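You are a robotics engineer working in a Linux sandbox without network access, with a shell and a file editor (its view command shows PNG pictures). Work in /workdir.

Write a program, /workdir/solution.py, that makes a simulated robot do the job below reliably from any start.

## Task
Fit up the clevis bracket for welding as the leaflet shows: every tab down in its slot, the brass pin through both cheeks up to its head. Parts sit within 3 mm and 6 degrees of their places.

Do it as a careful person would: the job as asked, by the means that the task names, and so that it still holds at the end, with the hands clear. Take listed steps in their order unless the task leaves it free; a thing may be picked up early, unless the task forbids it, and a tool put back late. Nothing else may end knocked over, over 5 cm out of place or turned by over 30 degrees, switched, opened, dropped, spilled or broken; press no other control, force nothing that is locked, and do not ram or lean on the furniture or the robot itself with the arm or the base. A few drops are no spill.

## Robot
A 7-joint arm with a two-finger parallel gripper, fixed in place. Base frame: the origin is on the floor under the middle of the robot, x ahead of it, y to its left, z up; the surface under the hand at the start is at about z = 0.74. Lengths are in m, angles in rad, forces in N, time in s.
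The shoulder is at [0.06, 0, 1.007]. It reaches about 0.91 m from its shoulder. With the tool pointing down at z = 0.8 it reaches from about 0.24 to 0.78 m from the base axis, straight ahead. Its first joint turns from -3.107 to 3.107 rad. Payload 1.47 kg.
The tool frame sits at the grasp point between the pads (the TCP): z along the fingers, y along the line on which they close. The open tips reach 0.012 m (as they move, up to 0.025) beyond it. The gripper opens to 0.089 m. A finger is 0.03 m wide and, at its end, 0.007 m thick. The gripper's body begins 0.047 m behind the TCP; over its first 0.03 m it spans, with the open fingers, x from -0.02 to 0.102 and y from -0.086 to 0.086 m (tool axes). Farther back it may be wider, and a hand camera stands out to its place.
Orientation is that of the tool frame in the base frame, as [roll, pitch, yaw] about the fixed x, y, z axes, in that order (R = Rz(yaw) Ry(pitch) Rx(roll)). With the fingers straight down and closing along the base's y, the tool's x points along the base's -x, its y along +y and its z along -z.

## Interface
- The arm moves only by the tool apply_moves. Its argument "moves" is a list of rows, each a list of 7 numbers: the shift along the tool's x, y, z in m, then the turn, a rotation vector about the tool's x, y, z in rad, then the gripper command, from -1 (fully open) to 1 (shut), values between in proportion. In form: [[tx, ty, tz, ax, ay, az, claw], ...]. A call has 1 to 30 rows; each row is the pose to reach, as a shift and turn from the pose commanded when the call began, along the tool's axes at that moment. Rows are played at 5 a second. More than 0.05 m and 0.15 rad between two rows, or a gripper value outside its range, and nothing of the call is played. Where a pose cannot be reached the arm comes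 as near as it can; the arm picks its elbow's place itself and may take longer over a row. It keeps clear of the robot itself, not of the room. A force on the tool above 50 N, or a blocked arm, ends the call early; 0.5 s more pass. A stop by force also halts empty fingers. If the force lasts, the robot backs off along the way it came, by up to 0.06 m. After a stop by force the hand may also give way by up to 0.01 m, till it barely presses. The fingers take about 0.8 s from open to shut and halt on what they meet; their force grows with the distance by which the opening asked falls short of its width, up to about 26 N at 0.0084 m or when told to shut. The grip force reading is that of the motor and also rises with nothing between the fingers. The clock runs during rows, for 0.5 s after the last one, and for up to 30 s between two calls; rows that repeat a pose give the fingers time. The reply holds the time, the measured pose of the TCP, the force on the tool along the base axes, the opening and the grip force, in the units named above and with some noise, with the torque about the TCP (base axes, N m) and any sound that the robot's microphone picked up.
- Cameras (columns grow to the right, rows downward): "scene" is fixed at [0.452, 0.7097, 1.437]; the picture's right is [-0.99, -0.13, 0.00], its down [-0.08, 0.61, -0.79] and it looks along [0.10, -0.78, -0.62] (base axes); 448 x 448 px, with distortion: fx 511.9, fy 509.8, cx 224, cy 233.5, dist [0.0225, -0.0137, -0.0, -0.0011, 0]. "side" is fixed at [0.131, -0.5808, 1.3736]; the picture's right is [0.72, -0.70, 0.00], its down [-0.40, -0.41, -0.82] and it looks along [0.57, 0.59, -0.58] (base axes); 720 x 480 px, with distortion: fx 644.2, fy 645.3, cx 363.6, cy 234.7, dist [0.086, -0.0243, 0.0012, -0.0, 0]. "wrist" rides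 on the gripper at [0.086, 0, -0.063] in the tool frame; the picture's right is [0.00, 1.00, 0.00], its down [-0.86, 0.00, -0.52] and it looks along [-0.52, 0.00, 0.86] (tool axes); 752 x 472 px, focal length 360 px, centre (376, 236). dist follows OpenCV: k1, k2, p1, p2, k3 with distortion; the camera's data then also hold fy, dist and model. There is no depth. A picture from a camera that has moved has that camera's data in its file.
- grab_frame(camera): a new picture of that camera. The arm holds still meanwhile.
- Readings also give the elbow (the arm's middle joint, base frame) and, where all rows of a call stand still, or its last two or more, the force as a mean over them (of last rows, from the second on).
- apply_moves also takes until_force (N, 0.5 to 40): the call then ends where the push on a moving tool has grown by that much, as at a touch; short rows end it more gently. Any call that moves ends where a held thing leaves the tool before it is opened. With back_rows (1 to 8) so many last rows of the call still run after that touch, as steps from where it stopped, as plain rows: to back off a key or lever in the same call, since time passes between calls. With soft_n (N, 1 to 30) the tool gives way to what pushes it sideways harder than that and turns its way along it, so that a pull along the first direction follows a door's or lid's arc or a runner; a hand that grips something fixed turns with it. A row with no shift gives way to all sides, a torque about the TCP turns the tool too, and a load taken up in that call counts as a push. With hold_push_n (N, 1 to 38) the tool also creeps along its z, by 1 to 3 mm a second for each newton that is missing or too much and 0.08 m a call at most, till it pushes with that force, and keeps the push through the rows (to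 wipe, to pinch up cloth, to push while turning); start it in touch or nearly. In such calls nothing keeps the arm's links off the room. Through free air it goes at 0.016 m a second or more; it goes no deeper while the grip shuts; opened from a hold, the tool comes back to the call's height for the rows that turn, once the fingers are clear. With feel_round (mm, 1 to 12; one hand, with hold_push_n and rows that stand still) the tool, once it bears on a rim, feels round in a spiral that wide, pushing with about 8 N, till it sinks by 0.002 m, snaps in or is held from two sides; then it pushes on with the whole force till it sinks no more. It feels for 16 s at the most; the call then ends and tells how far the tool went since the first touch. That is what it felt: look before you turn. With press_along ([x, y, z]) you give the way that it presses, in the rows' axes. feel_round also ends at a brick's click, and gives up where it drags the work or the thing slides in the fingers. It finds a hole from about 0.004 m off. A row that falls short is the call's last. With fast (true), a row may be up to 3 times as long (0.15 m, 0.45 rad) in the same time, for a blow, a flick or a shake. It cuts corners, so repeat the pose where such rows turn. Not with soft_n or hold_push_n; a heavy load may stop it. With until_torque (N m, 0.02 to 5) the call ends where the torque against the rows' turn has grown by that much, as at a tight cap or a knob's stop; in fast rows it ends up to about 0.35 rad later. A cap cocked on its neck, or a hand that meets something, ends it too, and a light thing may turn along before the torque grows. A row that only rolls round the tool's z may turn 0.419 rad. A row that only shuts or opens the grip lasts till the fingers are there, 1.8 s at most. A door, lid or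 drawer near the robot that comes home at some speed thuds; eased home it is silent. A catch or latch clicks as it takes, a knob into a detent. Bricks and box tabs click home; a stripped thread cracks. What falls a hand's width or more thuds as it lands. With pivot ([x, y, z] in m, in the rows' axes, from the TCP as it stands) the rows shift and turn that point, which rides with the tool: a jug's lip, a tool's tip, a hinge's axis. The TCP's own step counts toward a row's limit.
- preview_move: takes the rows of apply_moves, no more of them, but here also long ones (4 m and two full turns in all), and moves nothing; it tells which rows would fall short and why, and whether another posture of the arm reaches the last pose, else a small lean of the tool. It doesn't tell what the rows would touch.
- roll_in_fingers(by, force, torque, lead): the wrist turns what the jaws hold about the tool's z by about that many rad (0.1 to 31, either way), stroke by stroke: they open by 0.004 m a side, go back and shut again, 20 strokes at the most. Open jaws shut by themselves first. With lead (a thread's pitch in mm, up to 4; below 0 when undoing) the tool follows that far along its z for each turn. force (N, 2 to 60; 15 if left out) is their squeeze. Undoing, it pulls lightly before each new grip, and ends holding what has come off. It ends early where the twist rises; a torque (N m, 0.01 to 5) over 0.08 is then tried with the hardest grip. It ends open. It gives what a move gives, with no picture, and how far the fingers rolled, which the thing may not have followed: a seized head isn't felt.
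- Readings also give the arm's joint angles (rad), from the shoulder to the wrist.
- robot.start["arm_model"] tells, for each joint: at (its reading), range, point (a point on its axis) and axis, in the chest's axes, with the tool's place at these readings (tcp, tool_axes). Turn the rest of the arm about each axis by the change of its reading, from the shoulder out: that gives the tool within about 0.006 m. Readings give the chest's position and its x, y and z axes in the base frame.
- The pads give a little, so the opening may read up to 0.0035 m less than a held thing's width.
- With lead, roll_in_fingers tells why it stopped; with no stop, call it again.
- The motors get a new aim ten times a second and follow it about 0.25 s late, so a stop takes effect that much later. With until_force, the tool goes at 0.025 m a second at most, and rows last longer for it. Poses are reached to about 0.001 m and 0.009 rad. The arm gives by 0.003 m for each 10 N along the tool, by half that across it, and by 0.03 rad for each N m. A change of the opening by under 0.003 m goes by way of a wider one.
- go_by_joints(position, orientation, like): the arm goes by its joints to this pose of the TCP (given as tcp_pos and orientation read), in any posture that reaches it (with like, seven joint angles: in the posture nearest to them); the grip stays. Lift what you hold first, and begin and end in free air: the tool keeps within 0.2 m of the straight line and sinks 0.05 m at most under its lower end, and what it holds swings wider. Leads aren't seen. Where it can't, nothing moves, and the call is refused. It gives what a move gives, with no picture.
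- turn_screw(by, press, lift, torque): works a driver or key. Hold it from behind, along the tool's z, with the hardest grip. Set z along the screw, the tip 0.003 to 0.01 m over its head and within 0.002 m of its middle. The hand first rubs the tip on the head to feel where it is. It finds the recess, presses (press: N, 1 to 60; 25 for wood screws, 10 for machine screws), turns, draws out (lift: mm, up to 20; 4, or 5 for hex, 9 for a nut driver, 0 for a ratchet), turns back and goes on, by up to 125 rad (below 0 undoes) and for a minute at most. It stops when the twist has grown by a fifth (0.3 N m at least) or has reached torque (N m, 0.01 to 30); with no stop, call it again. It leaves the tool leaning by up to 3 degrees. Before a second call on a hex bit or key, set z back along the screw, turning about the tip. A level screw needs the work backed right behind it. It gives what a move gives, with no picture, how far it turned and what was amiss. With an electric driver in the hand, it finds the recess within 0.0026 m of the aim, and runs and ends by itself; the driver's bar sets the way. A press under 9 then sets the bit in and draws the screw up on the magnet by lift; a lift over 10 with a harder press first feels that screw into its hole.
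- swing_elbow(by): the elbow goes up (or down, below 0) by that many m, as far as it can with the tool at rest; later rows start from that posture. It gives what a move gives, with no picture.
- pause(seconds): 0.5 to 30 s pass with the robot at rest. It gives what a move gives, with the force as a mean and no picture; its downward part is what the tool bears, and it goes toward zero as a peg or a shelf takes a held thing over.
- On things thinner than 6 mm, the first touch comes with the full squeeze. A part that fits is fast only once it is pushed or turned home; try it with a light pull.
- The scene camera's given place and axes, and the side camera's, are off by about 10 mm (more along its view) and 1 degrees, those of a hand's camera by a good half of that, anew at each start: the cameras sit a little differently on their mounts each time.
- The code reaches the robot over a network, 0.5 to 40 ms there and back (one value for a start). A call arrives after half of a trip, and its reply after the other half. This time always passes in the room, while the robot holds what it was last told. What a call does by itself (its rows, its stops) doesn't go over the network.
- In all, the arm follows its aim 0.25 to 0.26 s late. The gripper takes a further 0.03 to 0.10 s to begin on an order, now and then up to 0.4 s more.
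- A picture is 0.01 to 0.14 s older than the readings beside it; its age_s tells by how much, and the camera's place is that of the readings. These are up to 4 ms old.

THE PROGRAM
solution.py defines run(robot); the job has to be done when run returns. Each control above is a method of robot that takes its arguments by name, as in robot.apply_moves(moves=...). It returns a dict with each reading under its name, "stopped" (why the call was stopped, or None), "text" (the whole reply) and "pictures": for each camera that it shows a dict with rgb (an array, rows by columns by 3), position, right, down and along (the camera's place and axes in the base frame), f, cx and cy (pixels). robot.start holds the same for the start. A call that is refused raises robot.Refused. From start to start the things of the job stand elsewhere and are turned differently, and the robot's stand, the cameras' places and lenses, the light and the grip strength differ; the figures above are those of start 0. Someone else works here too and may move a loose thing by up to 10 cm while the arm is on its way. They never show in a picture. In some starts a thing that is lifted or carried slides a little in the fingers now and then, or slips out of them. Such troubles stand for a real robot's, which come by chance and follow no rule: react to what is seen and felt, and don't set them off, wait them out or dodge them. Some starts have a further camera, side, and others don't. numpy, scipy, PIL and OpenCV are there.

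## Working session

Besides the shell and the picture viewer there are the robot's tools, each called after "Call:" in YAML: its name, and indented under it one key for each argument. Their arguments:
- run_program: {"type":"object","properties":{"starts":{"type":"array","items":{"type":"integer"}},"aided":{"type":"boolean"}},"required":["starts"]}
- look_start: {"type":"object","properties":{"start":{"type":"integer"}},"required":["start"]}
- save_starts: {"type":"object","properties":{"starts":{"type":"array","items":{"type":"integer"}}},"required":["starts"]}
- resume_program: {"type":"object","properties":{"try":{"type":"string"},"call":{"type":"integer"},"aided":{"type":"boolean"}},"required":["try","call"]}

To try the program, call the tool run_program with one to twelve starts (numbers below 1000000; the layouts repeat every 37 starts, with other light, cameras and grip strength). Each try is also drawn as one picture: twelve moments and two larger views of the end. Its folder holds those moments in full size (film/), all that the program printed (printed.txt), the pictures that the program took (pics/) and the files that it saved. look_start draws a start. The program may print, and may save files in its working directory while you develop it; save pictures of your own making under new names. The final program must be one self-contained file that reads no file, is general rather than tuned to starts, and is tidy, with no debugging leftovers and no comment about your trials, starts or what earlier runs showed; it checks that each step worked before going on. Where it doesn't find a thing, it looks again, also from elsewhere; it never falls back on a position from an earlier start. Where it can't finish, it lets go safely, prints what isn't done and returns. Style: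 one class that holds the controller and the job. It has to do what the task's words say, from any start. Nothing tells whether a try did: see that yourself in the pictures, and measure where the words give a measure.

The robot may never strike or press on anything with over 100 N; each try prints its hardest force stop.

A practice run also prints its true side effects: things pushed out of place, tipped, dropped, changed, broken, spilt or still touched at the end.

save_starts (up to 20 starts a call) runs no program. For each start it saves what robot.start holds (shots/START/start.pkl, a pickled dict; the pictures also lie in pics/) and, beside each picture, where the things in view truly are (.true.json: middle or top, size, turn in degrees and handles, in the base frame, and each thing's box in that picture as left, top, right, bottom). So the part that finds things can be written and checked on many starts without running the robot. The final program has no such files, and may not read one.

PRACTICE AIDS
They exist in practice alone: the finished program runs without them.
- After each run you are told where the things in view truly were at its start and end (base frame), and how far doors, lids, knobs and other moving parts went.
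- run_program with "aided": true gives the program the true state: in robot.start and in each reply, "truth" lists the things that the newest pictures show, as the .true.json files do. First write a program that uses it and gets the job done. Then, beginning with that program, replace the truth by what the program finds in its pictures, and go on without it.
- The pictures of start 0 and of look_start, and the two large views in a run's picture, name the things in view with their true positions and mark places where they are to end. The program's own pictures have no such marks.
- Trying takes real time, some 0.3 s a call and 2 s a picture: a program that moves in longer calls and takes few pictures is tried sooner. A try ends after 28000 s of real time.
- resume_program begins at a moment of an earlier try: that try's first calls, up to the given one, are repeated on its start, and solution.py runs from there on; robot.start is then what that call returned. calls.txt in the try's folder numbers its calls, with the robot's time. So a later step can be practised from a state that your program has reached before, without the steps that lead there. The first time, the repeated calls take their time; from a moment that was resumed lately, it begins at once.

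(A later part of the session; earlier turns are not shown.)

```bash
cd /workdir; cat src/b_vision.py
```

```text
# Seeing

DIRECTIONS = 12


def log_colours(rgb):
    return np.log(cv2.GaussianBlur(rgb.astype(np.float32), (0, 0), 1.0) + 6)


def colour_maps(rgb, wood):
    """How much each pixel looks like steel, brass, the red jig and any fixture, judged against the bench top's wood."""
    colours = log_colours(rgb) - wood
    red, green, blue = np.moveaxis(colours, -1, 0)
    wooden = np.ptp(colours[::4, ::4], axis=2) < 0.06
    dark = np.median(green[::4, ::4][wooden] if wooden.mean() > 0.03 else green) - green
    jig = (red - green - 0.25) / 0.15
    maps = dict(steel=(blue - red + 0.3 * np.clip(dark - 0.2, 0, 0.8) - 0.07) / 0.1,
                brass=np.minimum((green - blue - 0.2) / 0.2, 1 - jig), jig=jig, fixture=(red - blue - 0.06) / 0.1)
    return {name: np.uint8(255 * np.clip(value, 0, 1)) for name, value in maps.items()}


def edge_points(rgb, near):
    """The edge points of a picture within the mask near, to a fraction of a pixel, and their normals' angles."""
    smooth = cv2.GaussianBlur(rgb.astype(np.float32), (0, 0), 0.9)
    gx, gy = (cv2.Scharr(smooth, cv2.CV_32F, *way) / 32 for way in ((1, 0), (0, 1)))
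    a, b, c = (gx * gx - gy * gy).mean(2), 2 * (gx * gy).mean(2), (gx * gx + gy * gy).mean(2)
    strength = np.sqrt((c + np.hypot(a, b)) / 2)
    row, column = np.nonzero(near & (strength > 2.0 * np.median(strength)))
    angle = np.arctan2(b[row, column], a[row, column]) / 2
    pixel, normal = np.c_[column, row], np.c_[np.cos(angle), np.sin(angle)]
    behind, before, here, after, ahead = (
        map_coordinates(strength, (pixel + k * normal).T[::-1], order=1, mode="nearest") for k in (-3, -1, 0, 1, 3))
    peak = (here >= before) & (here > after) & (here > 1.6 * np.minimum(behind, ahead))
    shift = (before - after)[peak] / (2 * (before - 2 * here + after)[peak])
    return pixel[peak] + shift[:, None] * normal[peak], angle[peak]


def signature(pixels, angles):
    return np.c_[pixels, 2.5 * np.cos(2 * angles), 2.5 * np.sin(2 * angles)]


def project(view, points):
    local = apply(inv(view.camera), points)
    return view.focal * local[..., :2] / np.maximum(local[..., 2:], 0.01) + view.centre


def lookup(image, column, row):
    """The image's values at these pixels. Those outside of it take the value of its border."""
    column, row = (np.asarray(a, np.float32) for a in (column, row))
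    rows = (a.reshape(-1, a.shape[-1]) for a in (column, row))
    return cv2.remap(image, *rows, cv2.INTER_NEAREST, borderMode=cv2.BORDER_REPLICATE).reshape(column.shape)


def shows(view, point):
    return bool(lookup(view.free, *project(view, point[None]).T)[0])


def outline(view, shape, samples, poses):
    """Column, row, normal's angle and visible length of a shape's edge samples in a view, for each pose."""
    local = (inv(view.camera) @ poses).astype(np.float32)
    turn, shift = local[:, :3, :3], local[:, :3, 3:]
    at = (turn.reshape(-1, 3) @ samples.at.T).reshape(len(poses), 3, -1) + shift
    step = (turn.reshape(-1, 3) @ samples.step.T).reshape(at.shape)
    eye = -(turn * shift).sum(1)
    left, right = (eye @ side.T > (side * samples.at).sum(1) for side in (samples.left, samples.right))
    weight = (left ^ right) + (left & right) * samples.crease * (shape is not PIN)
    if shape in (WEB, CHEEK, GUSSET):
        weight[np.ix_(poses[:, 2, 2] > 0.95, samples.at[:, 2] < shape.foot[2] + 0.9 * TAB)] = 0
    depth = np.maximum(at[:, 2], 0.01)
    x, y = at[:, 0] / depth, at[:, 1] / depth
    dx, dy = step[:, 0] - x * step[:, 2], step[:, 1] - y * step[:, 2]
    length, angle = cv2.cartToPolar(-dy, dx)
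    return view.focal * x + float(view.centre[0]), view.focal * y + float(view.centre[1]), angle, weight * length


def hidden(points, eye, bodies):
    """Which points lie behind one of the convex bodies, each given by its faces."""
    covered = np.zeros(len(points), bool)
    for faces in bodies:
        height = faces[:, :3] @ eye + faces[:, 3]
        slope = (points - eye) @ faces[:, :3].T
        crossing = -height / np.where(np.abs(slope) < 1e-9, 1e-9, slope)
        enter = np.where(slope < 0, crossing, 0).max(1)
        covered |= enter < np.where(slope >= 0, crossing, np.inf).min(1).clip(max=0.99)
    return covered


def body(thing):
    return thing.shape.faces @ inv(thing.pose)


def visible(view, shape, pose, others):
    """Which fine edge samples of a shape the view shows, with their pixels, normals' angles and lengths."""
    column, row, angle, length = (a[0] for a in outline(view, shape, shape.fine, pose[None]))
    shown = np.flatnonzero((length > 0) & (lookup(view.free, column, row) > 0))
    shown = shown[~hidden(apply(pose, shape.fine.at[shown]), view.camera[:3, 3], [body(o) for o in others])]
    return shown, np.c_[column, row][shown], angle[shown], length[shown]


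def match(view, shape, pose, others, reach):
    """Pairs a shape's visible edge samples with the picture's edge points that are within reach pixels."""
    shown, pixels, angles, lengths = visible(view, shape, pose, others)
    gap, nearest = view.tree.query(signature(pixels, angles))
    normals = np.c_[np.cos(angles), np.sin(angles)]
    near = gap < reach
    return Record(at=shape.fine.at[shown][near], target=view.points[nearest[near]], normal=normals[near],
                  weight=np.sqrt(lengths[near] / (2.5 * MM)), found=lengths[near].sum(), shown=lengths.sum())


def misfit(view, pose, pairs):
    return ((project(view, apply(pose, pairs.at)) - pairs.target) * pairs.normal).sum(-1) * pairs.weight


def support(views, shape, pose, others):
    """The share of a shape's visible edges that the pictures bear out."""
    pairs = [match(view, shape, pose, others, 1.5) for view in views]
    return sum(p.found for p in pairs) / max(sum(p.shown for p in pairs), shape.radius * len(views))


def refine(views, shape, pose, others, doubt=(0.1, 0.1, 0.1, 0.004, 0.004, 0.004), pivot=None):
    """The pose near the given one that fits best. doubt is how far it may be off, in the pivot's turns and shifts."""
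    def changed(changes):
        return pivot @ frame(*np.split(changes * doubt, 2, axis=-1)) @ inv(pivot) @ pose

    pivot = pose if pivot is None else pivot
    change = np.zeros(6)
    for reach in (4, 3, 2.5, 2, 1.5, 1.5):
        poses = changed(change + np.r_[np.zeros((1, 6)), 0.01 * np.eye(6)])
        errors = np.hstack([misfit(view, poses, match(view, shape, poses[0], others, reach)) for view in views])
        slope = (errors[1:] - errors[0]) / 0.01
        trusted = slope / (1 + (errors[0] / (0.25 * reach)) ** 2)
        change -= np.linalg.solve(trusted @ slope.T + np.eye(6), trusted @ errors[0] + change)
    return changed(change)


def edge_distances(view, others):
    """For each direction and pixel, the distance to an edge point that no known thing explains, in quarter pixels."""
    fresh = np.ones(len(view.points), bool)
    for other in others:
        _, pixels, angles, _ = visible(view, other.shape, other.pose, [o for o in others if o is not other])
        if len(pixels):
            nearest = cKDTree(signature(pixels, angles)).query(view.tree.data, distance_upper_bound=8)[1]
            near = np.flatnonzero(nearest < len(pixels))
            across = np.c_[np.cos(angles), np.sin(angles)][nearest[near]]
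            aside = np.abs(((view.points[near] - pixels[nearest[near]]) * across).sum(1))
            fresh[near[(aside < 1.5) & (np.cos(2 * (view.angles[near] - angles[nearest[near]])) > 0.6)]] = False
    maps = []
    for direction in np.arange(DIRECTIONS) * np.pi / DIRECTIONS:
        column, row = np.round(view.points[fresh & (np.cos(2 * (view.angles - direction)) > 0.8)]).astype(int).T
        blank = np.ones(view.free.shape, np.uint8)
        blank[row.clip(0, len(blank) - 1), column.clip(0, blank.shape[1] - 1)] = 0
        distance = np.minimum(4 * cv2.distanceTransform(blank, cv2.DIST_L2, 3).clip(max=100), 254)
        maps.append(np.where(view.free, distance, 255).astype(np.uint8))
    return np.concatenate(maps)


def tint(view, colour, points):
    """1 where the view shows that colour at the points, -1 where it shows another, and 0 where it can't tell."""
    column, row = np.moveaxis(project(view, points), -1, 0)
    return (lookup(view.colours[colour], column, row) / 127.5 - 1) * lookup(view.free, column, row)


def tinted(views, shape, poses):
    """For each pose, how many of the views bear out the shape's colour, less those that speak against it."""
    batches = [apply(poses[first:first + 5000], shape.inner) for first in range(0, len(poses), 5000)]
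    return np.concatenate([sum(tint(view, shape.colour, points).mean(1) for view in views) for points in batches])


def merit(views, distances, shape, poses, blur):
    """How well each pose agrees with the views' edges, taken to be blur metres wide, and with their colours."""
    scores = 0.4 * np.minimum(tinted(views, shape, poses), 0.7 * len(views))
    for view, maps in zip(views, distances):
        width = max(0.9, blur * view.focal / norm(poses[0, :3, 3] - view.camera[:3, 3]))
        worth = np.append(np.exp(-0.5 * (np.arange(255) / 4 / width) ** 2) - 0.35, 0).astype(np.float32)
        for first in range(0, len(poses), 400):
            column, row, angle, length = outline(view, shape, shape.coarse, poses[first:first + 400])
            direction = np.rint(angle * (DIRECTIONS / np.pi))
            direction -= DIRECTIONS * np.floor((direction + 0.5) / DIRECTIONS)
            distance = lookup(maps, column, row.clip(0, len(view.free) - 1) + direction * len(view.free))
            scores[first:first + 400] += (cv2.LUT(distance, worth) * length).sum(1) / (6 * shape.radius)
    return scores


def search(views, shape, seeds, others, random, count=4):
    """The best fitting poses that the seeds lead to, distinct from each other."""
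    distances = [edge_distances(view, others) for view in views]
    poses = seeds[np.argsort(-merit(views, distances, shape, seeds, 2.5 * MM))]
    for keep, blur in ((600, 2.5), (400, 2), (250, 2), (150, 1.5), (100, 1.2), (60, 1), (40, 0.8), (30, 0.6)):
        poses = poses[:keep]
        steps = random.normal(size=(len(poses), 16, 6)) * blur * MM * random.uniform(0.3, 1, (len(poses), 16, 1))
        steps[:, 0] = 0
        tried = poses[:, None] @ frame(steps[..., :3] * 1.5 / shape.radius, steps[..., 3:])
        scores = merit(views, distances, shape, tried.reshape(-1, 4, 4), blur * MM).reshape(len(poses), -1)
        poses = tried[np.arange(len(poses)), scores.argmax(1)][np.argsort(-scores.max(1))]
    best = []
    for pose in poses:
        if len(best) < count and all(apart(shape, pose, other) > 3 * MM for other in best):
            best.append(pose)
    return best


def apart(shape, one, other):
    """How far the corners of a shape in one pose are outside the same shape in the other pose."""
    return outside(apply(inv(other) @ one, shape.corners), shape.faces).max()


def patches(views, colour, level, share, low=(0.25, -0.62), high=(0.95, 0.66)):
    """The outlines and areas of the patches at a height that have a colour in that share of the views, largest first."""
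    cell = 2.5 * MM
    x, y = np.mgrid[low[0]:high[0]:cell, low[1]:high[1]:cell]
    tints = np.array([tint(view, colour, np.dstack([x, y, np.full(x.shape, level)])) for view in views])
    seen, against = (tints != 0).sum(0), (tints < -0.3).sum(0)
    mask = np.uint8((seen > 1) & (against <= (1 - share) * seen))
    mask = cv2.morphologyEx(mask, cv2.MORPH_CLOSE, np.ones((3, 3), np.uint8))
    contours = cv2.findContours(mask, cv2.RETR_EXTERNAL, cv2.CHAIN_APPROX_SIMPLE)[0]
    outlines = [(c[:, :, ::-1] + box((-0.5, 0.5), (-0.5, 0.5))).reshape(-1, 2) * cell + low for c in contours]
    hulls = sorted(map(ConvexHull, outlines), key=lambda hull: -hull.volume)
    return [(hull.points[hull.vertices], hull.volume) for hull in hulls]


def rectangle(polygon):
    return cv2.boxPoints(cv2.minAreaRect(np.float32(polygon / MM))).astype(float) * MM


def calibrate(close, far, rough, random):
    """The camera's true place on its mount and the base plate's pose, from close and far views of the bare plate."""
    def unpack(numbers):
        mount = frame(numbers[:3], numbers[3:6])
        for view in views:
            view.camera = view.nominal @ mount
        return mount, rough @ frame(Z * numbers[6], numbers[7:])

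    def solve(numbers, errors, scale):
        return least_squares(lambda n: np.concatenate([*errors(unpack(n)[1]), n[:6] / 0.05]), numbers,
                             loss="soft_l1", f_scale=scale, x_scale=MM).x

    views, numbers, sightings = close + far, np.zeros(10), []
    for view in close:
        seeds = rough @ frame(Z * random.normal(0, 0.04, (6000, 1)), random.normal(0, 0.012, (6000, 3)))
        pose = refine([view], BASE, search([view], BASE, seeds, [], random)[0], [])
        if support([view], BASE, pose, []) > 0.5:
            sightings.append((view, project(view, apply(pose, BASE.inner))))
    if len(sightings) < 4:
        return None
    numbers = solve(numbers, lambda base: [(project(v, apply(base, BASE.inner)) - at).ravel() for v, at in sightings], 1)
    for reach in (4, 3, 2, 1.5):
        base = unpack(numbers)[1]
        pairs = [match(view, BASE, base, [], reach) for view in views]
        numbers = solve(numbers, lambda base: [misfit(v, base, p) for v, p in zip(views, pairs)], 0.2)
    mount, base = unpack(numbers)
    return (mount, base) if support(views, BASE, base, []) > 0.7 else None


def resting_turns(shape, count, random, fallen):
    """Random orientations in which a part may rest: upright, or if it may have fallen also flat, leaning or tipped."""
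    lean, tip = np.zeros((2, count))
    if fallen and shape is PIN:
        tip = random.normal(0, 0.15, count)
    elif fallen:
        kind = random.choice(4, count, p=(0.25, 0.35, 0.25, 0.15))
        lean = np.choose(kind, (0, np.pi / 2, random.uniform(0, np.pi / 2, count), 0)) * random.choice((-1, 1), count)
        tip = np.where(kind > 0, random.uniform(-np.pi, np.pi, count), 0)
    turns = Rotation.from_euler("ZXY", np.c_[random.uniform(-np.pi, np.pi, count), lean, tip])
    return frame(turns.as_rotvec())


def locate(views, shape, low, high, bench, others, random, fallen):
    """The best pose of a part that rests between the corners low and high, and how well the views bear it out."""
    turns = resting_turns(shape, 3000, random, fallen)
    drop = apply(turns, shape.corners)[..., 2].min(1)
    count = int(np.clip(np.prod(high - low) * (2e7 if fallen else 3e6), 1e4, 6e5))
    which = random.integers(len(turns), size=count)
    raised = random.uniform(-0.001, np.where(random.random(count) < 0.2 * fallen, 0.06, 0.02))
    middles = np.c_[random.uniform(low, high, (count, 2)), bench - drop[which] + raised]
    likely = np.concatenate([sum(tint(view, shape.colour, some) for view in views) > 0.4 * len(views)
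                             for some in np.array_split(middles, 30)])
    seeds = frame(at=middles[likely]) @ turns[which[likely]]
    if len(seeds):
        seeds = seeds[tinted(views, shape, seeds) > 0.3 * len(views)][:200000]
    if not len(seeds):
        return None, 0
    return best_fit(views, shape, search(views, shape, seeds, others, random), others)


def best_fit(views, shape, starts, others):
    """The best of the poses that these starts are refined to, and how well the views bear it out."""
    poses = [refine(views, shape, pose, others) for pose in starts]
    if shape is PIN:
        poses = [pose @ frame(X * np.arctan2(-pose[2, 1], pose[2, 2])) for pose in poses]
    scores = [belief(views, shape, pose, others) for pose in poses]
    return poses[np.argmax(scores)], max(scores)


def overlaps(shape, pose, others):
    """Whether a part in this pose would be inside of another one. The brass pin may pass through the steel."""
    inner = apply(pose, shape.inner)
    return any(outside(inner, body(other)).min() < MM for other in others if other.shape.colour == shape.colour)


def belief(views, shape, pose, others):
    """From 0 to 1, how well the views bear out both the edges and the colour of a part in this pose."""
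    if overlaps(shape, pose, others):
        return 0
    inner, bodies = apply(pose, shape.inner), [body(other) for other in others if other.shape.colour != shape.colour]
    tints = np.concatenate([tint(view, shape.colour, inner) * ~hidden(inner, view.camera[:3, 3], bodies) for view in views])
    wrong = (tints < 0).sum() / max((tints != 0).sum(), 1)
    return support(views, shape, pose, others) * (1 - wrong * (0.5 if shape is PIN else 1.5))


def presence(views, part, others):
    """How well the views bear out that a part is still right where it was."""
    return belief(views, part.shape, refine(views, part.shape, part.pose, others, np.repeat((0.01, 0.0005), 3)), others)


def make_view(picture, tool, width, wood, mount):
    """A picture of the wrist camera, made ready for matching. mount is the camera's true place from its nominal one."""
    nominal = frame(Rotation.from_matrix(np.c_[picture["right"], picture["down"], picture["along"]]).as_rotvec(),
                    picture["position"])
    colours = colour_maps(picture["rgb"], wood)
    near = cv2.dilate(np.maximum(colours["steel"], colours["brass"]), np.ones((7, 7), np.uint8)) > 127
    points, angles = edge_points(picture["rgb"], near & (cv2.erode(colours["brass"], np.ones((5, 5), np.uint8)) < 127))
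    view = Record(nominal=nominal, focal=float(picture["f"]), centre=np.array([picture["cx"], picture["cy"]]) - 0.5,
                  tool=tool, width=width, colours=colours, points=points, angles=angles,
                  tree=cKDTree(signature(points, angles)))
    return mounted(view, mount)


def mounted(view, mount):
    """Sets the view's camera, and masks its border and the fingers: widely while the mount isn't known."""
    view.camera = view.nominal if mount is None else view.nominal @ mount
    covered = np.zeros(view.colours["steel"].shape, np.uint8)
    for spans in hand_boxes(view.width)[:6]:
        pixels = project(view, apply(view.tool, box(*spans)))
        cv2.fillConvexPoly(covered, cv2.convexHull(np.int32(np.round(pixels))), 1)
    free = 1 - cv2.dilate(covered, np.ones((61, 61) if mount is None else (5, 5), np.uint8))
    view.free = np.pad(free[3:-3, 3:-3], 3)
    return view
```

```bash
cd /workdir; sed -n 1,280p src/c_job.py
```

```text
# Keeping clear

def obstacle(faces, points):
    return Record(faces=faces, points=points, low=points.min(0) - 0.01, high=points.max(0) + 0.01)


def block(polygon, low, high, shear=(0, 0)):
    """The obstacle between two heights over a polygon, with its top shifted by shear."""
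    corners = np.r_[np.insert(polygon, 2, low, axis=1), np.insert(polygon + shear, 2, high, axis=1)]
    return obstacle(planes(corners), corners)


def bulk(shape, pose):
    return obstacle(shape.faces @ inv(pose), apply(pose, np.r_[shape.corners, shape.coarse.at]))


def clearance(tools, width, obstacles, load=np.zeros((0, 3))):
    """How far the hand and the points of its load stay from the obstacles in these poses, up to 0.01 m."""
    cloud = apply(tools, np.r_[hand_points(round(width, 3)), load]).reshape(-1, 3)
    boxes, low, high, least = hand_boxes(width), cloud.min(0), cloud.max(0), 0.01
    for thing in obstacles:
        if (thing.low < high).all() and (thing.high > low).all():
            least = outside(cloud[((cloud > thing.low) & (cloud < thing.high)).all(1)], thing.faces).min(initial=least)
            local = apply(inv(tools), thing.points).reshape(-1, 1, 3)
            local = local[(np.abs(local[:, 0]) < (0.12, 0.1, 0.26)).all(1) & (local[:, 0, 2] < 0.04)]
            least = (np.abs(local - boxes.mean(2)) - np.ptp(boxes, axis=2) / 2).max(2).min(initial=least)
    return least


def room(shape, pose, grip, obstacles):
    """The clearance of the open hand on its way to or from a grasp of a part in this pose."""
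    tool = pose @ grip.pose
    tools = frame(at=np.outer(np.linspace(0, STAND_OFF, 4), way_out(tool))) @ tool
    return clearance(tools, grip.opening, obstacles + [bulk(shape, pose)]) if within_reach(tools).all() else -1


def space(points, obstacles):
    """How far each of the points is from the obstacles."""
    return np.min([outside(points, thing.faces) for thing in obstacles], axis=0)


def vantage(target, yaw, back, side, height, tilt=0, roll=0):
    """The aim that puts the camera at a height over the target, that far back from it and to its side."""
    aim = np.r_[0, 0, 0, yaw, tilt, roll]
    aim[:3] = target + frame(Z * yaw)[:3, :3] @ (-back, side, height) - tool_pose(aim)[:3, :3] @ CAMERA
    return reachable(aim)


# The job

def slot(shape, x, y, z, degrees):
    """A part's place on the base plate, from where its foot or its point belongs."""
    return Record(shape=shape, pose=frame(Z * np.radians(degrees), np.array((x, y, z)) * MM) @ frame(at=-shape.foot))


SLOTS = [slot(WEB, 0, 0, -9, 90), slot(CHEEK, 0, -22, -9, 0), slot(CHEEK, 0, 22, -9, 0),
         *(slot(GUSSET, x, side * 45.5, -9, side * 90) for side in (1, -1) for x in (28, -28)),
         slot(PIN, 0, 50, 49.5, 90)]
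STAND_OFF = 0.045
FRONT = 0.14


class FitUp:
    """Moves the arm, keeps track of the parts and fits them up. A step that fails raises RuntimeError."""

    def __init__(self, robot):
        self.robot = robot
        self.random = np.random.default_rng(0)
        self.bench = 0.74
        self.wood = self.mount = self.base = self.held = self.hold = None
        self.parts = [Record(shape=place.shape, pose=None, lost=True, handled=False) for place in SLOTS]
        self.fixtures, self.failed = [], []
        self.sweeps = 0
        self.opening = OPEN
        self.read(robot.start)
        self.aim = aim_of(self.tool)

    # Moving

    def read(self, reply):
        self.tool = frame(Rotation.from_euler("xyz", reply["orientation"]).as_rotvec(), reply["tcp_pos"])
        self.width = reply["width"]

    def follow(self, aims, **options):
        """Plays the aims as rows, and tells whether the tool got to their end."""
        for some in np.array_split(aims, (len(aims) + 21) // 22):
            steps = inv(tool_pose(self.aim)) @ tool_pose(some)
            claw = np.full(len(some), 1 - 2 * self.opening / OPEN)
            rows = np.c_[steps[:, :3, 3], Rotation.from_matrix(steps[:, :3, :3]).as_rotvec(), claw]
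            reply = self.robot.apply_moves(moves=rows.tolist(), **options)
            self.read(reply)
            self.aim, reached = some[-1].copy(), aim_of(self.tool, some[-1, 3])
            astray = norm(reached[3:] - self.aim[3:]) > (0.08 if options else 0.04)
            short = astray or reply["stopped"] or "hold_push_n" in options or norm(reached[:3] - self.aim[:3]) > 0.008
            if short:
                self.aim = reached if astray else np.r_[reached[:3], self.aim[3:]]
            if self.held:
                self.held.pose = self.tool @ inv(self.hold.pose)
                if self.width < self.hold.width / 2 or "left the tool" in (reply["stopped"] or ""):
                    part, self.held = self.held, None
                    part.lost = True
                    raise RuntimeError(f"the {part.shape.name} slipped out of the fingers")
            if short:
                return False
        return True

    def shift(self, by, force):
        """Moves the tool straight on, gently, and tells whether it got there without meeting that force."""
        return self.follow(between([self.aim, self.aim + np.r_[by, 0, 0, 0]], 0.01), until_force=force)

    def error(self, goal, point):
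        """The way from where a point of the tool is to where it would be with the tool at its goal."""
        return (goal - self.tool)[:3] @ np.append(point, 1)

    def align(self, goal, point):
        """Takes out the small error with which the arm follows its aim."""
        for _ in range(3):
            error = self.error(goal, point)
            if norm(error) > 0.006:
                raise RuntimeError("the hand didn't get to where it should be")
            if norm(error * (1, 1, 0.5)) < 0.45 * MM:
                break
            self.follow(np.tile(self.aim + np.r_[0.8 * error, 0, 0, 0], (2, 1)))

    def grip(self, opening):
        if opening != self.opening:
            self.opening = opening
            self.follow(np.tile(self.aim, (3, 1)))

    def travel(self, goal):
        """Goes up, over and down to an aim, by the lowest way that is clear of all that is known."""
        here = aim_of(self.tool, self.aim[3])
        self.aim = np.where(np.abs(here - self.aim) > np.repeat((0.003, 0.009), 3), here, self.aim)
        load, vias = np.zeros((0, 3)), [None]
        if self.held:
            load = bulk(self.held.shape, inv(self.hold.pose)).points
            load = np.r_[load, load - 0.012 * self.tool[2, :3]]
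            vias += list(apply(self.base.pose, box((-FRONT,), (-FRONT, FRONT), (0,)))[:, :2])
        obstacles = self.obstacles(self.held)
        for rise, via in product(np.arange(0, 0.3, 0.015), vias):
            corners = [self.aim, goal] if via is None else [self.aim, np.r_[via, (self.aim + goal)[2:] / 2], goal]
            level = max(self.aim[2], goal[2]) + rise
            stops = [reachable(np.r_[corner[:2], level, corner[3:]]) for corner in corners]
            if clearance(tool_pose(between(stops, 0.008)), self.width, obstacles, load) > 0.008:
                aims = between([self.aim, *stops, goal], 0.015 if self.held else 0.035)
                if not self.follow(np.r_[aims, [goal]]):
                    raise RuntimeError("the arm stopped on its way")
                return
        raise RuntimeError("no way is clear")

    def stand_by(self):
        """Brings the hand high above the near part of the bench, and the arm into its plain upright posture."""
        place = np.array([0.48, np.clip(self.aim[1], -0.25, 0.25), self.bench + 0.27])
        swing = bearing(place)
        goal = np.r_[place, np.clip(self.aim[3], swing + np.pi / 2, swing + 3 * np.pi / 2), 0, 0]
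        if self.base:
            self.travel(goal)
        orientation = Rotation.from_matrix(tool_pose(goal)[:3, :3]).as_euler("xyz")
        self.read(self.robot.go_by_joints(position=place.tolist(), orientation=orientation.tolist(),
                                          like=[swing, 0.1, 0, 1.8, 0, 1.3, wrist_turn(goal)]))
        self.aim = goal

    # Looking

    def others(self, part=None):
        """The base plate and the parts whose places are known, but for this one."""
        return [self.base] + [other for other in self.parts if other is not part and not other.lost]

    def obstacles(self, part=None):
        return self.fixtures + [bulk(other.shape, other.pose) for other in self.others(part)[1:]]

    def shoot(self):
        return self.robot.grab_frame(camera="wrist")["pictures"]["wrist"], self.tool, self.width

    def look(self):
        return make_view(*self.shoot(), self.wood, self.mount)

    def tour(self, aims):
        """Views from all of the aims, beginning at the end that is nearer."""
        shots = []
        for aim in aims[::-1] if norm(aims[-1] - self.aim) < norm(aims[0] - self.aim) else aims:
            self.travel(aim)
            self.grip(OPEN)
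            shots.append(self.shoot())
        if self.wood is None:
            self.wood = np.median([log_colours(picture["rgb"][:260:3, 200:550:3]) for picture, _, _ in shots], (0, 1, 2))
        return [make_view(*shot, self.wood, self.mount) for shot in shots]

    def sweep(self):
        """Views of the whole bench, each time with the hand turned the other way round."""
        self.sweeps += 1
        yaw = np.pi / 2 if self.sweeps % 2 else 3 * np.pi / 2
        return self.tour([reachable(np.array([0.5 + 0.1 * (k % 2), y, self.bench + 0.3, yaw, 0, 0]))
                          for k, y in enumerate(np.linspace(-0.42, 0.42, 8))])

    def look_at(self, pose, wide=False):
        """Views of a place from several sides."""
        target = np.r_[pose[:2, 3], self.bench]
        stands = [(0.5, 0.10, 0.02, 0.215), (0.5, 0.03, 0.11, 0.215), (1.5, 0.10, -0.02, 0.215)]
        if wide:
            stands = [(0.5, 0.15, 0, 0.27), (0.5, 0.06, 0.1, 0.27), (1, 0.08, 0, 0.27), (1.5, 0.15, -0.03, 0.27)]
        return self.tour([vantage(target, bearing(target) + turn * np.pi, *rest) for turn, *rest in stands])

    def set_up(self):
        """Finds the jig, measures the camera's mount and the base plate, and maps the bench and the parts."""
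        self.wood = None
        survey = self.sweep()
        jigs = [polygon for polygon, area in patches(survey, "jig", self.bench + 0.008, 0.3) if 0.01 < area < 0.04]
        if not jigs:
            raise RuntimeError("the jig wasn't found")
        corners = rectangle(jigs[0])
        length = max(np.diff(corners[:3], axis=0), key=norm)
        rough = frame(Z * np.arctan(-length[0] / length[1]), np.r_[corners.mean(0), self.bench + 0.018])
        stands = [(0.25, 0, 0.05, 0.3, 0), (0.5, 0.06, -0.08, 0, 0.3), (0.75, -0.05, 0, 0.55, 0), (1, 0.06, 0.07, 0, 0),
                  (1.25, 0.06, -0.07, 0, 0), (1.5, 0, 0.06, 0.3, -0.3), (1.75, -0.05, 0.05, 0.55, 0)]
        close = self.tour([vantage(rough[:3, 3], turn * np.pi, back, side, 0.2, *lean) for turn, back, side, *lean in stands])
        measured = calibrate(close, [view for view in survey if shows(view, rough[:3, 3])], rough, self.random)
        if measured is None:
            raise RuntimeError("the base plate wasn't found on the jig")
        self.mount, self.base = measured[0], Record(shape=BASE, pose=measured[1])
        self.bench = self.base.pose[2, 3] - 0.018
        survey = [mounted(view, self.mount) for view in survey]
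        self.map_fixtures(survey)
        self.identify(survey)

    def map_fixtures(self, survey):
        """Notes the bench, the racks and the leaflet. What parts rest on is taken a little low, to get at them."""
        floor, middle = self.bench - 1.7 * MM, self.base.pose[:2, 3]
        self.fixtures = [block(box((0, 1.2), (-1, 1)), 0, floor),
                         block(apply(self.base.pose, BASE.corners)[:, :2], floor, floor + 0.018)]
        self.fixtures += [block(rectangle(polygon), floor, floor + 0.011)
                          for polygon, area in patches(survey, "fixture", self.bench + 0.011, 0.35) if area > 5e-4]
        behind = patches(survey, "steel", self.bench, 1, middle + (0.1, -0.35), middle + (0.5, 0.35))
        self.fixtures += [block(polygon, floor, floor + 0.27, (0.17, 0)) for polygon, area in behind if area > 0.01]

    def spots(self, survey, colour, level):
        """The outlines of the patches on the bench that may be a part which isn't known yet."""
        low, high = self.base.pose[:2, 3] + [(-0.25, -0.45), (0.2, 0.45)]
        known = np.array([other.pose[:2, 3] for other in self.others()])
        return [polygon for polygon, area in patches(survey, colour, self.bench + level, 1, low, high)
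                if 5e-5 < area < 0.008 and norm(known - polygon.mean(0), axis=1).min() > 0.025]

    def identify(self, survey):
        """Gives each part the pose of a patch that it fits best."""
        finds = []
        for colour, shapes in (("steel", (WEB, CHEEK, GUSSET)), ("brass", (PIN,))):
            for polygon in self.spots(survey, colour, 0.025):
                middle = np.r_[polygon.mean(0), self.bench + 0.025]
                views = sorted((view for view in survey if shows(view, middle)),
                               key=lambda view: norm(view.camera[:3, 3] - middle))[:3]
                span = polygon.min(0) - 0.005, polygon.max(0) + 0.005
                fits = [(*locate(views, shape, *span, self.bench, [self.base], self.random, False), shape)
                        for shape in shapes if views]
                finds += sorted(fits, key=lambda fit: fit[1])[-1:]
        for pose, score, shape in sorted(finds, key=lambda fit: -fit[1]):
            part = next((part for part in self.parts if part.lost and part.shape is shape), None)
            if part and score > 0.4 and not overlaps(shape, pose, self.others()):
                part.pose, part.lost = pose, False

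    def confirm(self, part, views):
        """Measures a part near to where it is thought to be, and tells whether the views show it there."""
        shape, others = part.shape, self.others(part)
        seeds = part.pose @ frame(self.random.normal(0, 0.08, (3000, 3)), self.random.normal(0, 0.004, (3000, 3)))
        pose, score = best_fit(views, shape, [part.pose, *search(views, shape, seeds, others, self.random, 2)], others)
        shown = score > (0.35 if shape is PIN else 0.5)
        if shown:
            part.pose = pose
        return shown

    def places(self, part):
        """Where to look for a lost part: round its last place, on the base plate, then wherever something lies."""
        last = self.base.pose if part.pose is None else part.pose
        yield last
        if norm(last[:2, 3] - self.base.pose[:2, 3]) > 0.05:
            yield self.base.pose
        survey = self.sweep()
        middles = [polygon.mean(0) for level in (0.025, 0.005) for polygon in self.spots(survey, part.shape.colour, level)]
        for middle in sorted(middles, key=lambda middle: norm(middle - last[:2, 3]))[:4]:
```

```bash
cd /workdir; sed -n 281,545p src/c_job.py
```

```text
            yield frame(at=np.r_[middle, self.bench])

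    def find(self, part):
        """Measures a part's pose from close by. If it isn't where it was, it is searched for, fallen or not."""
        if not part.lost and self.confirm(part, self.look_at(part.pose)):
            return
        part.lost, last = True, part.pose
        for place in self.places(part):
            span = place[:2, 3] - 0.12, place[:2, 3] + 0.12
            pose, score = locate(self.look_at(place, wide=True), part.shape, *span, self.bench, self.others(), self.random, True)
            if score > 0.3:
                part.pose = pose
                if self.confirm(part, self.look_at(pose)):
                    part.lost = False
                    return
                part.pose = last
        raise RuntimeError(f"the {part.shape.name} wasn't found")

    def has_slid(self, part):
        """Looks at the part between the fingers. If it has slid, the hold is corrected."""
        view, shape, others = self.look(), part.shape, self.others(part)
        pads = self.tool @ frame(at=Z * (fingertip(self.width) - 0.01))
        doubt = (0.003, 0.1 if shape is PIN else 0.005, 0.005, 0.001, 0.0005, 0.002)
        slides = frame(at=np.outer(np.linspace(1.5, -21, 16) * MM, way_out(self.tool)))
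        poses = [refine([view], shape, pose, others, doubt, pads) for pose in slides @ part.pose]
        pairs = [match(view, shape, pose, others, 2.5) for pose in poses]
        moves = [apart(shape, pose, part.pose) for pose in poses]
        best = np.argmin([p.shown - 1.2 * p.found + min(move, 3 * MM) for p, move in zip(pairs, moves)])
        if moves[best] < 1.5 * MM:
            return False
        part.pose, self.hold.pose = poses[best], inv(poses[best]) @ self.tool
        return True

    # Planning

    def occupant(self, place):
        """The part that sits in a slot, if any."""
        goal = self.base.pose @ place.pose
        for part in self.others(self.held):
            if part.shape is place.shape and norm((part.pose - goal)[:3, 3]) < 2 * MM:
                if apart(part.shape, part.pose, goal) < 3.5 * MM:
                    return part
        return None

    def ways_in(self, place):
        """The targets in a slot. A part comes from lead to depth short of its pose, and is pushed along way from there."""
        along = self.base.pose[:3, 1]
        outward = np.sign(place.pose[1, 3].round(3)) * along
        push = dict(way=-Z, depth=0.014, beyond=0.005, lead=0.017 * Z + 0.012 * outward, force=10)
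        if place.shape is PIN:
            push = dict(way=along, depth=0.081, beyond=0.0015, lead=0.012 * outward, force=15)
        return [Record(pose=self.base.pose @ place.pose @ twin, cost=0, **push) for twin in twins(place.shape)]

    def ways_down(self, part):
        """The targets on the bare bench in front of the jig, from which to take a part anew: upright, or else flat."""
        places = apply(self.base.pose, box((-0.17,), np.linspace(-0.2, 0.2, 9), (-0.014,)))
        free = np.minimum(space(places, self.obstacles(part)[1:]), 0.09)
        place = places[np.argmax(free - 0.05 * norm(places - part.pose[:3, 3], axis=1))]
        turns = [(frame(Z * yaw) @ frame(Y * 0.058 * (part.shape is PIN)), 10) for yaw in np.arange(12) * np.pi / 6]
        if part.shape is not PIN:
            turns += [(frame(Z * yaw) @ frame(X * lean), 25) for yaw, lean in box((0, np.pi), (-np.pi / 2, np.pi / 2))]
        return [Record(pose=frame(Z * bearing(place), (*place[:2], self.bench - apply(turn, part.shape.corners)[:, 2].min())) @ turn,
                       way=-Z, depth=0.022, beyond=0.008, lead=0.012 * Z, force=4, cost=cost) for turn, cost in turns]

    def plan(self, part, place):
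        """The least awkward grasp and target that leave the hand room, if any. A part that is held keeps its grasp."""
        shape, obstacles = part.shape, self.obstacles(part)
        grips = [self.hold] if self.held else [*face_grasps(shape), *rim_grasps(shape)]
        poses = np.array([grip.pose for grip in grips])
        taking = np.zeros(len(grips))
        if not self.held:
            taking += effort(part.pose @ poses) + [grip.cost for grip in grips]
            for tool in self.failed:
                taking += np.exp(-norm((part.pose @ poses - tool) * (3, 3, 3, 100), axis=(1, 2)) ** 2)
        by_rim = np.array([grip.width > shape.thick for grip in grips])
        targets = (self.ways_in(place) if place else []) + self.ways_down(part)
        costs = np.array([np.where(by_rim & (target.cost == 0), np.inf, taking + target.cost + 1.5 * effort(target.pose @ poses))
                          for target in targets])
        best, least = (None, None), np.inf
        gaps, margin = ({0: 0.01}, -3 * MM) if self.held else ({}, 2 * MM)
        for t, g in zip(*np.unravel_index(np.argsort(costs, axis=None), costs.shape)):
            if costs[t, g] >= least:
                break
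            if g not in gaps:
                gaps[g] = room(shape, part.pose, grips[g], obstacles)
            gap = gaps[g] if gaps[g] < margin else min(gaps[g], room(shape, targets[t].pose, grips[g], obstacles))
            cost = costs[t, g] + 200 * max(0.006 - gap, 0) + 1e4 * max(-gap, 0)
            if gap >= margin and cost < least:
                best, least = (grips[g], targets[t]), cost
        return best

    def plan_nudge(self, part):
        """The pose for the shut fingers behind a part, and the stroke that pushes it furthest into the open."""
        def promise(stroke):
            path = np.linspace(middle, middle + stroke, 8)[1:, None]
            jam = max(-space(path + corners * (1, 1, 0), obstacles[1:]).min(), 0)
            free = space(np.r_[(middle + stroke)[:2], self.bench + 0.004], obstacles[1:])
            return min(free, 0.06) - 5 * jam + self.random.uniform(0, 0.02)

        middle, obstacles, own = part.pose[:3, 3], self.obstacles(part), [bulk(part.shape, part.pose)]
        corners = apply(part.pose, part.shape.corners) - middle
        strokes = [frame(Z * angle)[:3, 0] * length for angle, length in box(np.arange(24) * np.pi / 12, (0.03, 0.06, 0.09))]
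        for stroke in sorted(strokes, key=promise, reverse=True):
            way, yaw = unit(stroke), np.arctan2(stroke[1], stroke[0])
            for gap, aside, turn in box((0.011, 0.019), (0, -0.008, 0.008), np.arange(4) * np.pi / 2):
                tips = middle + way * ((corners @ way).min() - gap) + np.cross(Z, way) * aside
                start = tool_pose(np.r_[tips + Z * (fingertip(0) + 0.5 * MM), yaw + turn, 0, 0])
                descent, push = (frame(at=np.linspace(0, end, 8)) @ start for end in (Z * STAND_OFF, stroke))
                if effort(np.r_[descent, push]).max() < 1:
                    if min(clearance(descent, 0, obstacles + own), clearance(push, 0, obstacles)) > 1.5 * MM:
                        return start, stroke
        raise RuntimeError(f"the hand can't get at the {part.shape.name}")

    # Handling

    def pick(self, part, grip):
        """Takes a part, and draws it out of whatever it is in."""
        shape, goal, tips = part.shape, part.pose @ grip.pose, Z * fingertip(grip.width)
        out = way_out(goal)
        self.failed.append(goal)
        self.grip(grip.opening)
        self.travel(aim_of(frame(at=out * STAND_OFF) @ goal))
        if presence([self.look()], part, self.others(part)) < 0.3:
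            raise RuntimeError(f"the {shape.name} is no longer where it was")
        self.align(frame(at=out * STAND_OFF) @ goal, tips)
        self.shift(-out * STAND_OFF, 10)
        if norm(self.error(goal, tips)) > 0.004:
            raise RuntimeError(f"the fingers didn't get round the {shape.name}")
        self.grip(0)
        if abs(self.width - grip.width) > 0.004:
            raise RuntimeError(f"the fingers didn't shut on the {shape.name}")
        pitch = Rotation.from_matrix((inv(self.tool) @ goal)[:3, :3]).as_rotvec() * Y
        off = self.error(goal, tips) @ self.tool[:3, :3] * (1, 0, 1)
        grip.pose = grip.pose @ inv(frame(pitch, tips + off) @ frame(at=-tips))
        point = apply(inv(self.base.pose) @ part.pose, shape.foot[None])[0]
        threaded = shape is PIN and (np.abs(point - (0, 0.015, 0.05)) < (0.012, 0.045, 0.012)).all()
        self.held, self.hold, part.handled = part, grip, True
        if not self.shift(-part.pose[:3, 0] * (point[1] + 0.04) if threaded else Z * 0.02, 20):
            self.release()
            raise RuntimeError(f"the {shape.name} is stuck")
        self.failed.pop()

    def nudge(self, part):
        """Pushes a part that lies where, or in such a way that, it can't be taken."""
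        start, stroke = self.plan_nudge(part)
        hover = frame(at=Z * STAND_OFF) @ start
        self.grip(0)
        self.travel(aim_of(hover))
        self.align(hover, Z * fingertip(0))
        if self.shift(-Z * STAND_OFF, 5):
            self.shift(stroke, 8)
        part.pose, part.lost = frame(at=(self.tool - start)[:3, 3]) @ part.pose, True
        self.shift(Z * STAND_OFF - unit(stroke) * 0.003, 10)

    def insert(self, target):
        """Pushes the held part home, feeling for the way in if need be. If it won't go, the hand draws back."""
        goal = target.pose @ self.hold.pose
        hover = frame(at=-target.way * target.depth) @ goal
        foot = apply(inv(self.hold.pose), self.held.shape.foot[None])[0]
        self.travel(aim_of(frame(at=target.lead) @ hover))
        if self.shift(-target.lead, 8):
            self.align(hover, foot)
            self.shift(target.way * (target.depth + target.beyond), target.force)
            if target.cost == 0 and self.error(goal, foot) @ target.way > 2 * MM:
                self.follow(np.tile(self.aim, (4, 1)), hold_push_n=12, feel_round=4,
                            press_along=(target.way @ self.tool[:3, :3]).tolist())
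            if target.cost > 0 or self.error(goal, foot) @ target.way < 5 * MM:
                return True
            self.shift(target.way * (self.error(hover, foot) @ target.way), 30)
        self.shift(self.error(hover, foot) + target.lead, 30)
        return False

    def release(self):
        self.held = None
        self.grip(min(self.width + 0.01, OPEN))
        self.shift(way_out(self.tool) * STAND_OFF, 10)

    def deliver(self, part, place):
        """Takes the held part to its slot, or without one to the bench. On the way it checks how the part is held."""
        for _ in range(5):
            target = self.plan(part, place)[1]
            if target is None:
                break
            near = frame(at=target.lead - target.way * target.depth) @ target.pose
            near[0, 3] = min(near[0, 3], self.base.pose[0, 3] - FRONT)
            self.travel(aim_of(near @ self.hold.pose))
            if not self.has_slid(part) and self.insert(target):
                self.release()
                return
        raise RuntimeError(f"the {part.shape.name} won't go where it should")

    def let_go(self):
        """Ends a step that has failed: sets down what is held, opens the fingers and lifts the hand."""
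        if self.held:
            with suppress(RuntimeError):
                self.deliver(self.held, None)
        if self.held:
            self.shift(Z * (self.bench - self.tool[2, 3]), 5)
            self.held.lost = True
        self.release()

    # The steps

    def fill(self, place):
        """Takes a part toward its slot: all the way, or to where it can be taken better. Then looks where it is."""
        seated = [self.occupant(other) for other in SLOTS]
        loose = [part for part in self.parts if part.shape is place.shape and not any(part is other for other in seated)]
        part = min(loose, key=lambda part: norm((part.pose - self.base.pose)[:3, 3]) - part.handled)
        self.find(part)
        grip = self.plan(part, place)[0]
        if grip is None:
            self.nudge(part)
        else:
            self.pick(part, grip)
            self.deliver(part, place)
        self.find(part)

    def unfilled(self):
        return [place for place in SLOTS if not (self.base and self.occupant(place))]

    def inspect(self):
        """Looks whether the parts still sit in their slots, but for the web once the pin hides it."""
        views = self.look_at(self.base.pose)
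        for part in map(self.occupant, SLOTS[1:] if self.occupant(SLOTS[-1]) else SLOTS[:-1]):
            if part and presence(views, part, self.others(part)) < 0.5:
                self.find(part)

    def advance(self):
        """Does what is due next, and tells whether the bracket has been seen to be complete."""
        self.stand_by()
        if self.base is None:
            self.set_up()
        for part in self.parts:
            if part.lost:
                self.find(part)
        if all(place.shape is PIN for place in self.unfilled()):
            self.inspect()
        due = self.unfilled()
        if due:
            self.fill(due[0])
        return not due

    def work(self):
        faults, tries = (RuntimeError, self.robot.Refused), Counter()
        while max(tries.values(), default=0) < 15:
            tries[len(self.unfilled())] += 1
            try:
                if self.advance():
                    break
            except faults as fault:
                print(f"Setback: {fault}.")
                with suppress(*faults):
                    self.let_go()
        with suppress(*faults):
            self.stand_by()
        missing = ", ".join(place.shape.name for place in self.unfilled())
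        print(f"Not done. Not in place: {missing}." if missing else "The bracket is fitted up.")


def run(robot):
    FitUp(robot).work()
```

```bash
cd /workdir; cat src/z_dev.py src/x_drop.py; ls -la runs/018_start0 runs/018_start3; cat summ.py; cat ed.py
```

```text
# ---- development harness (not part of the final program)
import pickle, time, traceback, builtins
_LOG = open('dbg.txt', 'w'); _EV = []
np.set_printoptions(suppress=True, linewidth=220)
def _p(*a): builtins.print(*a, file=_LOG, flush=True)
def print(*a):
    _p("PRINT", *a)
    if not a[0].startswith("Setback"): builtins.print(*a)
def _show(T):
    return f"{(T[:3,3]*1000).round(1)} {np.degrees(Rotation.from_matrix(T[:3,:3]).as_euler('ZXY')).round(1)}"
_best_fit, _locate, _belief = best_fit, locate, belief
def best_fit(views, shape, starts, others):
    pose, score = _best_fit(views, shape, starts, others)
    _p(f'      fit {shape.name} {score:.2f} {_show(pose)} from first {apart(shape, pose, starts[0])*1000:.1f}mm views {[getattr(v,"n",None) for v in views]}')
    return pose, score
_presence = presence
def presence(views, part, others):
    o = _presence(views, part, others); _p(f'   presence {part.shape.name} {o:.2f} {[v.n for v in views]}'); return o
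_make_view = make_view
def make_view(picture, *a):
    v = _make_view(picture, *a); v.n = picture['n']; return v
class _Robot:
    def __init__(s, r): s.r = r; s.start = r.start; s.Refused = r.Refused; s.n = 0; s.pic = 0; s.truth = []; s.last = r.start
    def __getattr__(s, name):
        def call(**k):
            o = getattr(s.r, name)(**k); s.n += 1
            if name == 'grab_frame':
                s.pic += 1; o['pictures']['wrist']['n'] = s.pic; s.truth = o.get('truth', [])
            else: s.last = o
            return o
        return call
TEST = globals().get('TEST', {})
class Dev(FitUp):
    def state(s):
        return dict(wood=s.wood, mount=s.mount, base=None if s.base is None else s.base.pose.copy(), bench=s.bench, fixtures=s.fixtures,
                    parts=[(p.shape.name, None if p.pose is None else p.pose.copy(), p.lost, p.handled) for p in s.parts],
                    held=None if s.held is None else [p is s.held for p in s.parts].index(True), hold=None if s.hold is None else dict(vars(s.hold)),
                    aim=s.aim.copy(), opening=s.opening, tool=s.tool, width=s.width, call=s.robot.n)
    def shoot(s):
        o = super().shoot(); p = o[0]
        _EV.append(dict(n=p['n'], picture={k: v for k, v in p.items() if k != 'rgb'}, png=cv2.imencode('.png', p['rgb'])[1], truth=s.robot.truth, **s.state()))
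        return o
    def follow(s, aims, **k):
        try: return super().follow(aims, **k)
        finally:
            o = s.robot.last; g = tool_pose(aims[-1])
            ex = [l for l in o['text'].split('\n') if l.startswith(('heard', 'the tool went', 'row'))]
            _p(f"  c{s.robot.n} t{o['time']:.0f} n{len(aims)} {aims[-1].round(3)} e{((s.tool-g)[:3,3]*1000).round(1)} w{(Rotation.from_matrix((s.tool@inv(g))[:3,:3]).as_rotvec()*1000).round()} F{o['force']} q{np.array(o['joint angles'])[[2,4,5,6]].round(1)} {o['width']}",
               *[f'{a}={b}' for a, b in k.items() if a != 'press_along'], (o['stopped'] or '')[8:58], *ex)
    def truth(s, part):
        T = [t for t in s.robot.truth if part.shape.name in t['name']]
        if T and part.pose is not None:
            c = apply(part.pose, (part.shape.corners.min(0) + part.shape.corners.max(0))[None] / 2)[0]
            t = min(T, key=lambda t: norm(t['centre'] - c))
            _p('      truth', t['centre'], t['yaw'], t['tilt'], 'est-true', ((c - t['centre']) * 1000).round(1))
    def find(s, part):
        _p(f'FIND {part.shape.name} lost={part.lost} c{s.robot.n}'); t = time.process_time()
        try: super().find(part)
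        finally: _p(f'   found rel {_show(inv(s.base.pose) @ part.pose) if part.pose is not None else None} cpu {time.process_time()-t:.1f}'); s.truth(part)
    def has_slid(s, part):
        before = part.pose; o = super().has_slid(part)
        _p(f'   SLID {o} pic {s.robot.pic} {_show(inv(before) @ part.pose)}'); s.truth(part); return o
    def plan(s, part, place):
        t = time.process_time(); g, tg = super().plan(part, place); ob = s.obstacles(part)
        if g is None: _p(f'HOOK noplan {part.shape.name} cpu {time.process_time()-t:.1f}'); return g, tg
        _p(f'PLAN {part.shape.name} pick {aim_of(part.pose @ g.pose).round(3)} put {aim_of(tg.pose @ g.pose).round(3)} width {g.width:.3f} cost {g.cost:.2f} {tg.cost} room {room(part.shape, part.pose, g, ob)*1000:.1f} {room(part.shape, tg.pose, g, ob)*1000:.1f} cpu {time.process_time()-t:.1f}')
        return g, tg
    def pick(s, part, grip):
        p0 = grip.pose
        super().pick(part, grip)
        _p('   PICKED', _show(inv(p0) @ s.hold.pose)); s.hook('picked', part)
    def insert(s, target):
        part = s.held; s.hook('insert', part); o = super().insert(target)
        _p('   INSERT', o, 'foot', ((apply(part.pose, part.shape.foot[None]) - apply(target.pose, part.shape.foot[None]))[0] * 1000).round(1)); return o
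    def plan_nudge(s, part):
        a, b = super().plan_nudge(part); _p('HOOK nudge', aim_of(a).round(3), b.round(3)); return a, b
    def set_up(s):
        super().set_up(); _p('BASE', _show(s.base.pose), 'mount', _show(s.mount), [p.lost for p in s.parts])
    def hook(s, what, part): pass
    LIMIT = 9; nset = 0
    def let_go(s):
        s.nset += 1
        if s.nset > s.LIMIT: raise _Abort()
        super().let_go()
class _Abort(Exception): pass
def run(robot):
    job = (globals().get('Test') or Dev)(_Robot(robot))
    try: job.work()
    except _Abort: print('aborted')
    except Exception: _p(traceback.format_exc()); raise
    finally:
        _p('END', job.robot.last['time'], 'cpu', time.process_time()); pickle.dump(_EV, open('log.pkl', 'wb'))


class Test(Dev):
    LIMIT = 16; armed = False; dropped = []
    def hook(s, what, part):
        if not hasattr(s, 'rng'): s.rng = np.random.default_rng(int(abs(s.mount[0, 3]) * 1e9))
        if what == 'picked' and not any(part is p for p in s.dropped):
            s.dropped.append(part); s.armed = 'early' if s.rng.random() < 0.7 else 'late'
        if what == 'insert' and s.armed == 'late': s.armed = 'early'
    def follow(s, aims, **k):
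        if s.armed == 'early' and s.held and len(aims) > 8 and not k:
            s.armed = False; n = int(s.rng.integers(4, min(len(aims), 24)))
            super().follow(aims[:n])
            if s.rng.random() < 0.6: super().follow(between([s.aim, s.aim + (0, 0, 0.004, 0, s.rng.normal(0, .1), s.rng.normal(0, .15))], 0.01))
            _p('HOOK drop', s.held.shape.name, ((inv(s.base.pose) @ s.held.pose)[:3, 3] * 1000).round())
            s.opening = s.width + 0.02; super().follow(np.tile(s.aim, (3, 1)))
            s.opening = 0; super().follow(np.tile(s.aim, (3, 1))); raise RuntimeError('caught again')
        return super().follow(aims, **k)
runs/018_start0:
total 156
drwxr-xr-x  4 agent agent  4096 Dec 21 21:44 .
drwxr-xr-x 50 agent agent  4096 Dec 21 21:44 ..
drwxr-xr-x  2 agent agent 20480 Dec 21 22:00 .link
-rw-r--r--  1 agent agent 42843 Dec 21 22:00 dbg.txt
drwxr-xr-x  2 agent agent 12288 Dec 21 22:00 pics
-rw-r--r--  1 agent agent     0 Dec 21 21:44 printed.txt
-rw-r--r--  1 agent agent 66819 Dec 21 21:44 solution.py

runs/018_start3:
total 156
drwxr-xr-x  4 agent agent  4096 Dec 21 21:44 .
drwxr-xr-x 50 agent agent  4096 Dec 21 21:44 ..
drwxr-xr-x  2 agent agent 20480 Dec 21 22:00 .link
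-rw-r--r--  1 agent agent 45771 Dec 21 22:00 dbg.txt
drwxr-xr-x  2 agent agent 12288 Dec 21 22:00 pics
-rw-r--r--  1 agent agent     0 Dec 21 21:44 printed.txt
-rw-r--r--  1 agent agent 66819 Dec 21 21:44 solution.py
import sys,re,glob
for d in sorted(glob.glob('/workdir/runs/'+sys.argv[1]+'*')):
    try: t=open(d+'/dbg.txt').read()
    except: print(d,'no dbg'); continue
    out=[]
    for l in t.split('\n'):
        l=l.strip()
        if l.startswith('PLAN'):
            m=re.search(r'PLAN (\w).*width (\S+) cost \S+ (\d+) room',l)
            if m[3]!='0' or float(m[2])>.03: out.append(f'[stage {m[1]} w{m[2]} c{m[3]}]')
        elif l.startswith('SLID True'): out.append('SLID'+l[9:].replace('  ',' '))
        elif l.startswith('INSERT'): out.append('I' if 'True' in l else 'INSERT-FAIL'+l[17:])
        elif l.startswith('PRINT'): out.append('<'+l[6:]+'>')
        elif 'feel_round' in l: out.append('feel')
        elif l.startswith('FIND') and 'lost=True' in l: out.append(l)
        elif l.startswith('END'): out.append(l[:22])
        elif l.startswith(('Traceback','HOOK')): out.append(l)
        elif 'heard' in l: out.append(l.split()[0]+' '+l[l.index('heard'):][:50])
    pr=[(float(b),a) for a,b in re.findall(r'presence (\w+) (\S+)',t)]; ft=[(float(b),a) for a,b in re.findall(r'fit (\w+) (\S+)',t)]
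    print(d[14:],' '.join(out),'| min presence',sorted(pr)[:2],'min fit',sorted(ft)[:2],'pin rel',re.findall(r'found rel (\[.*?\])',t)[-1:])
def sub(path,*pairs):
    path='/workdir/src/'+path+'.py'; s=open(path).read()
    for a,b in pairs:
        assert s.count(a)==1,(a,s.count(a)); s=s.replace(a,b)
    open(path,'w').write(s)
```

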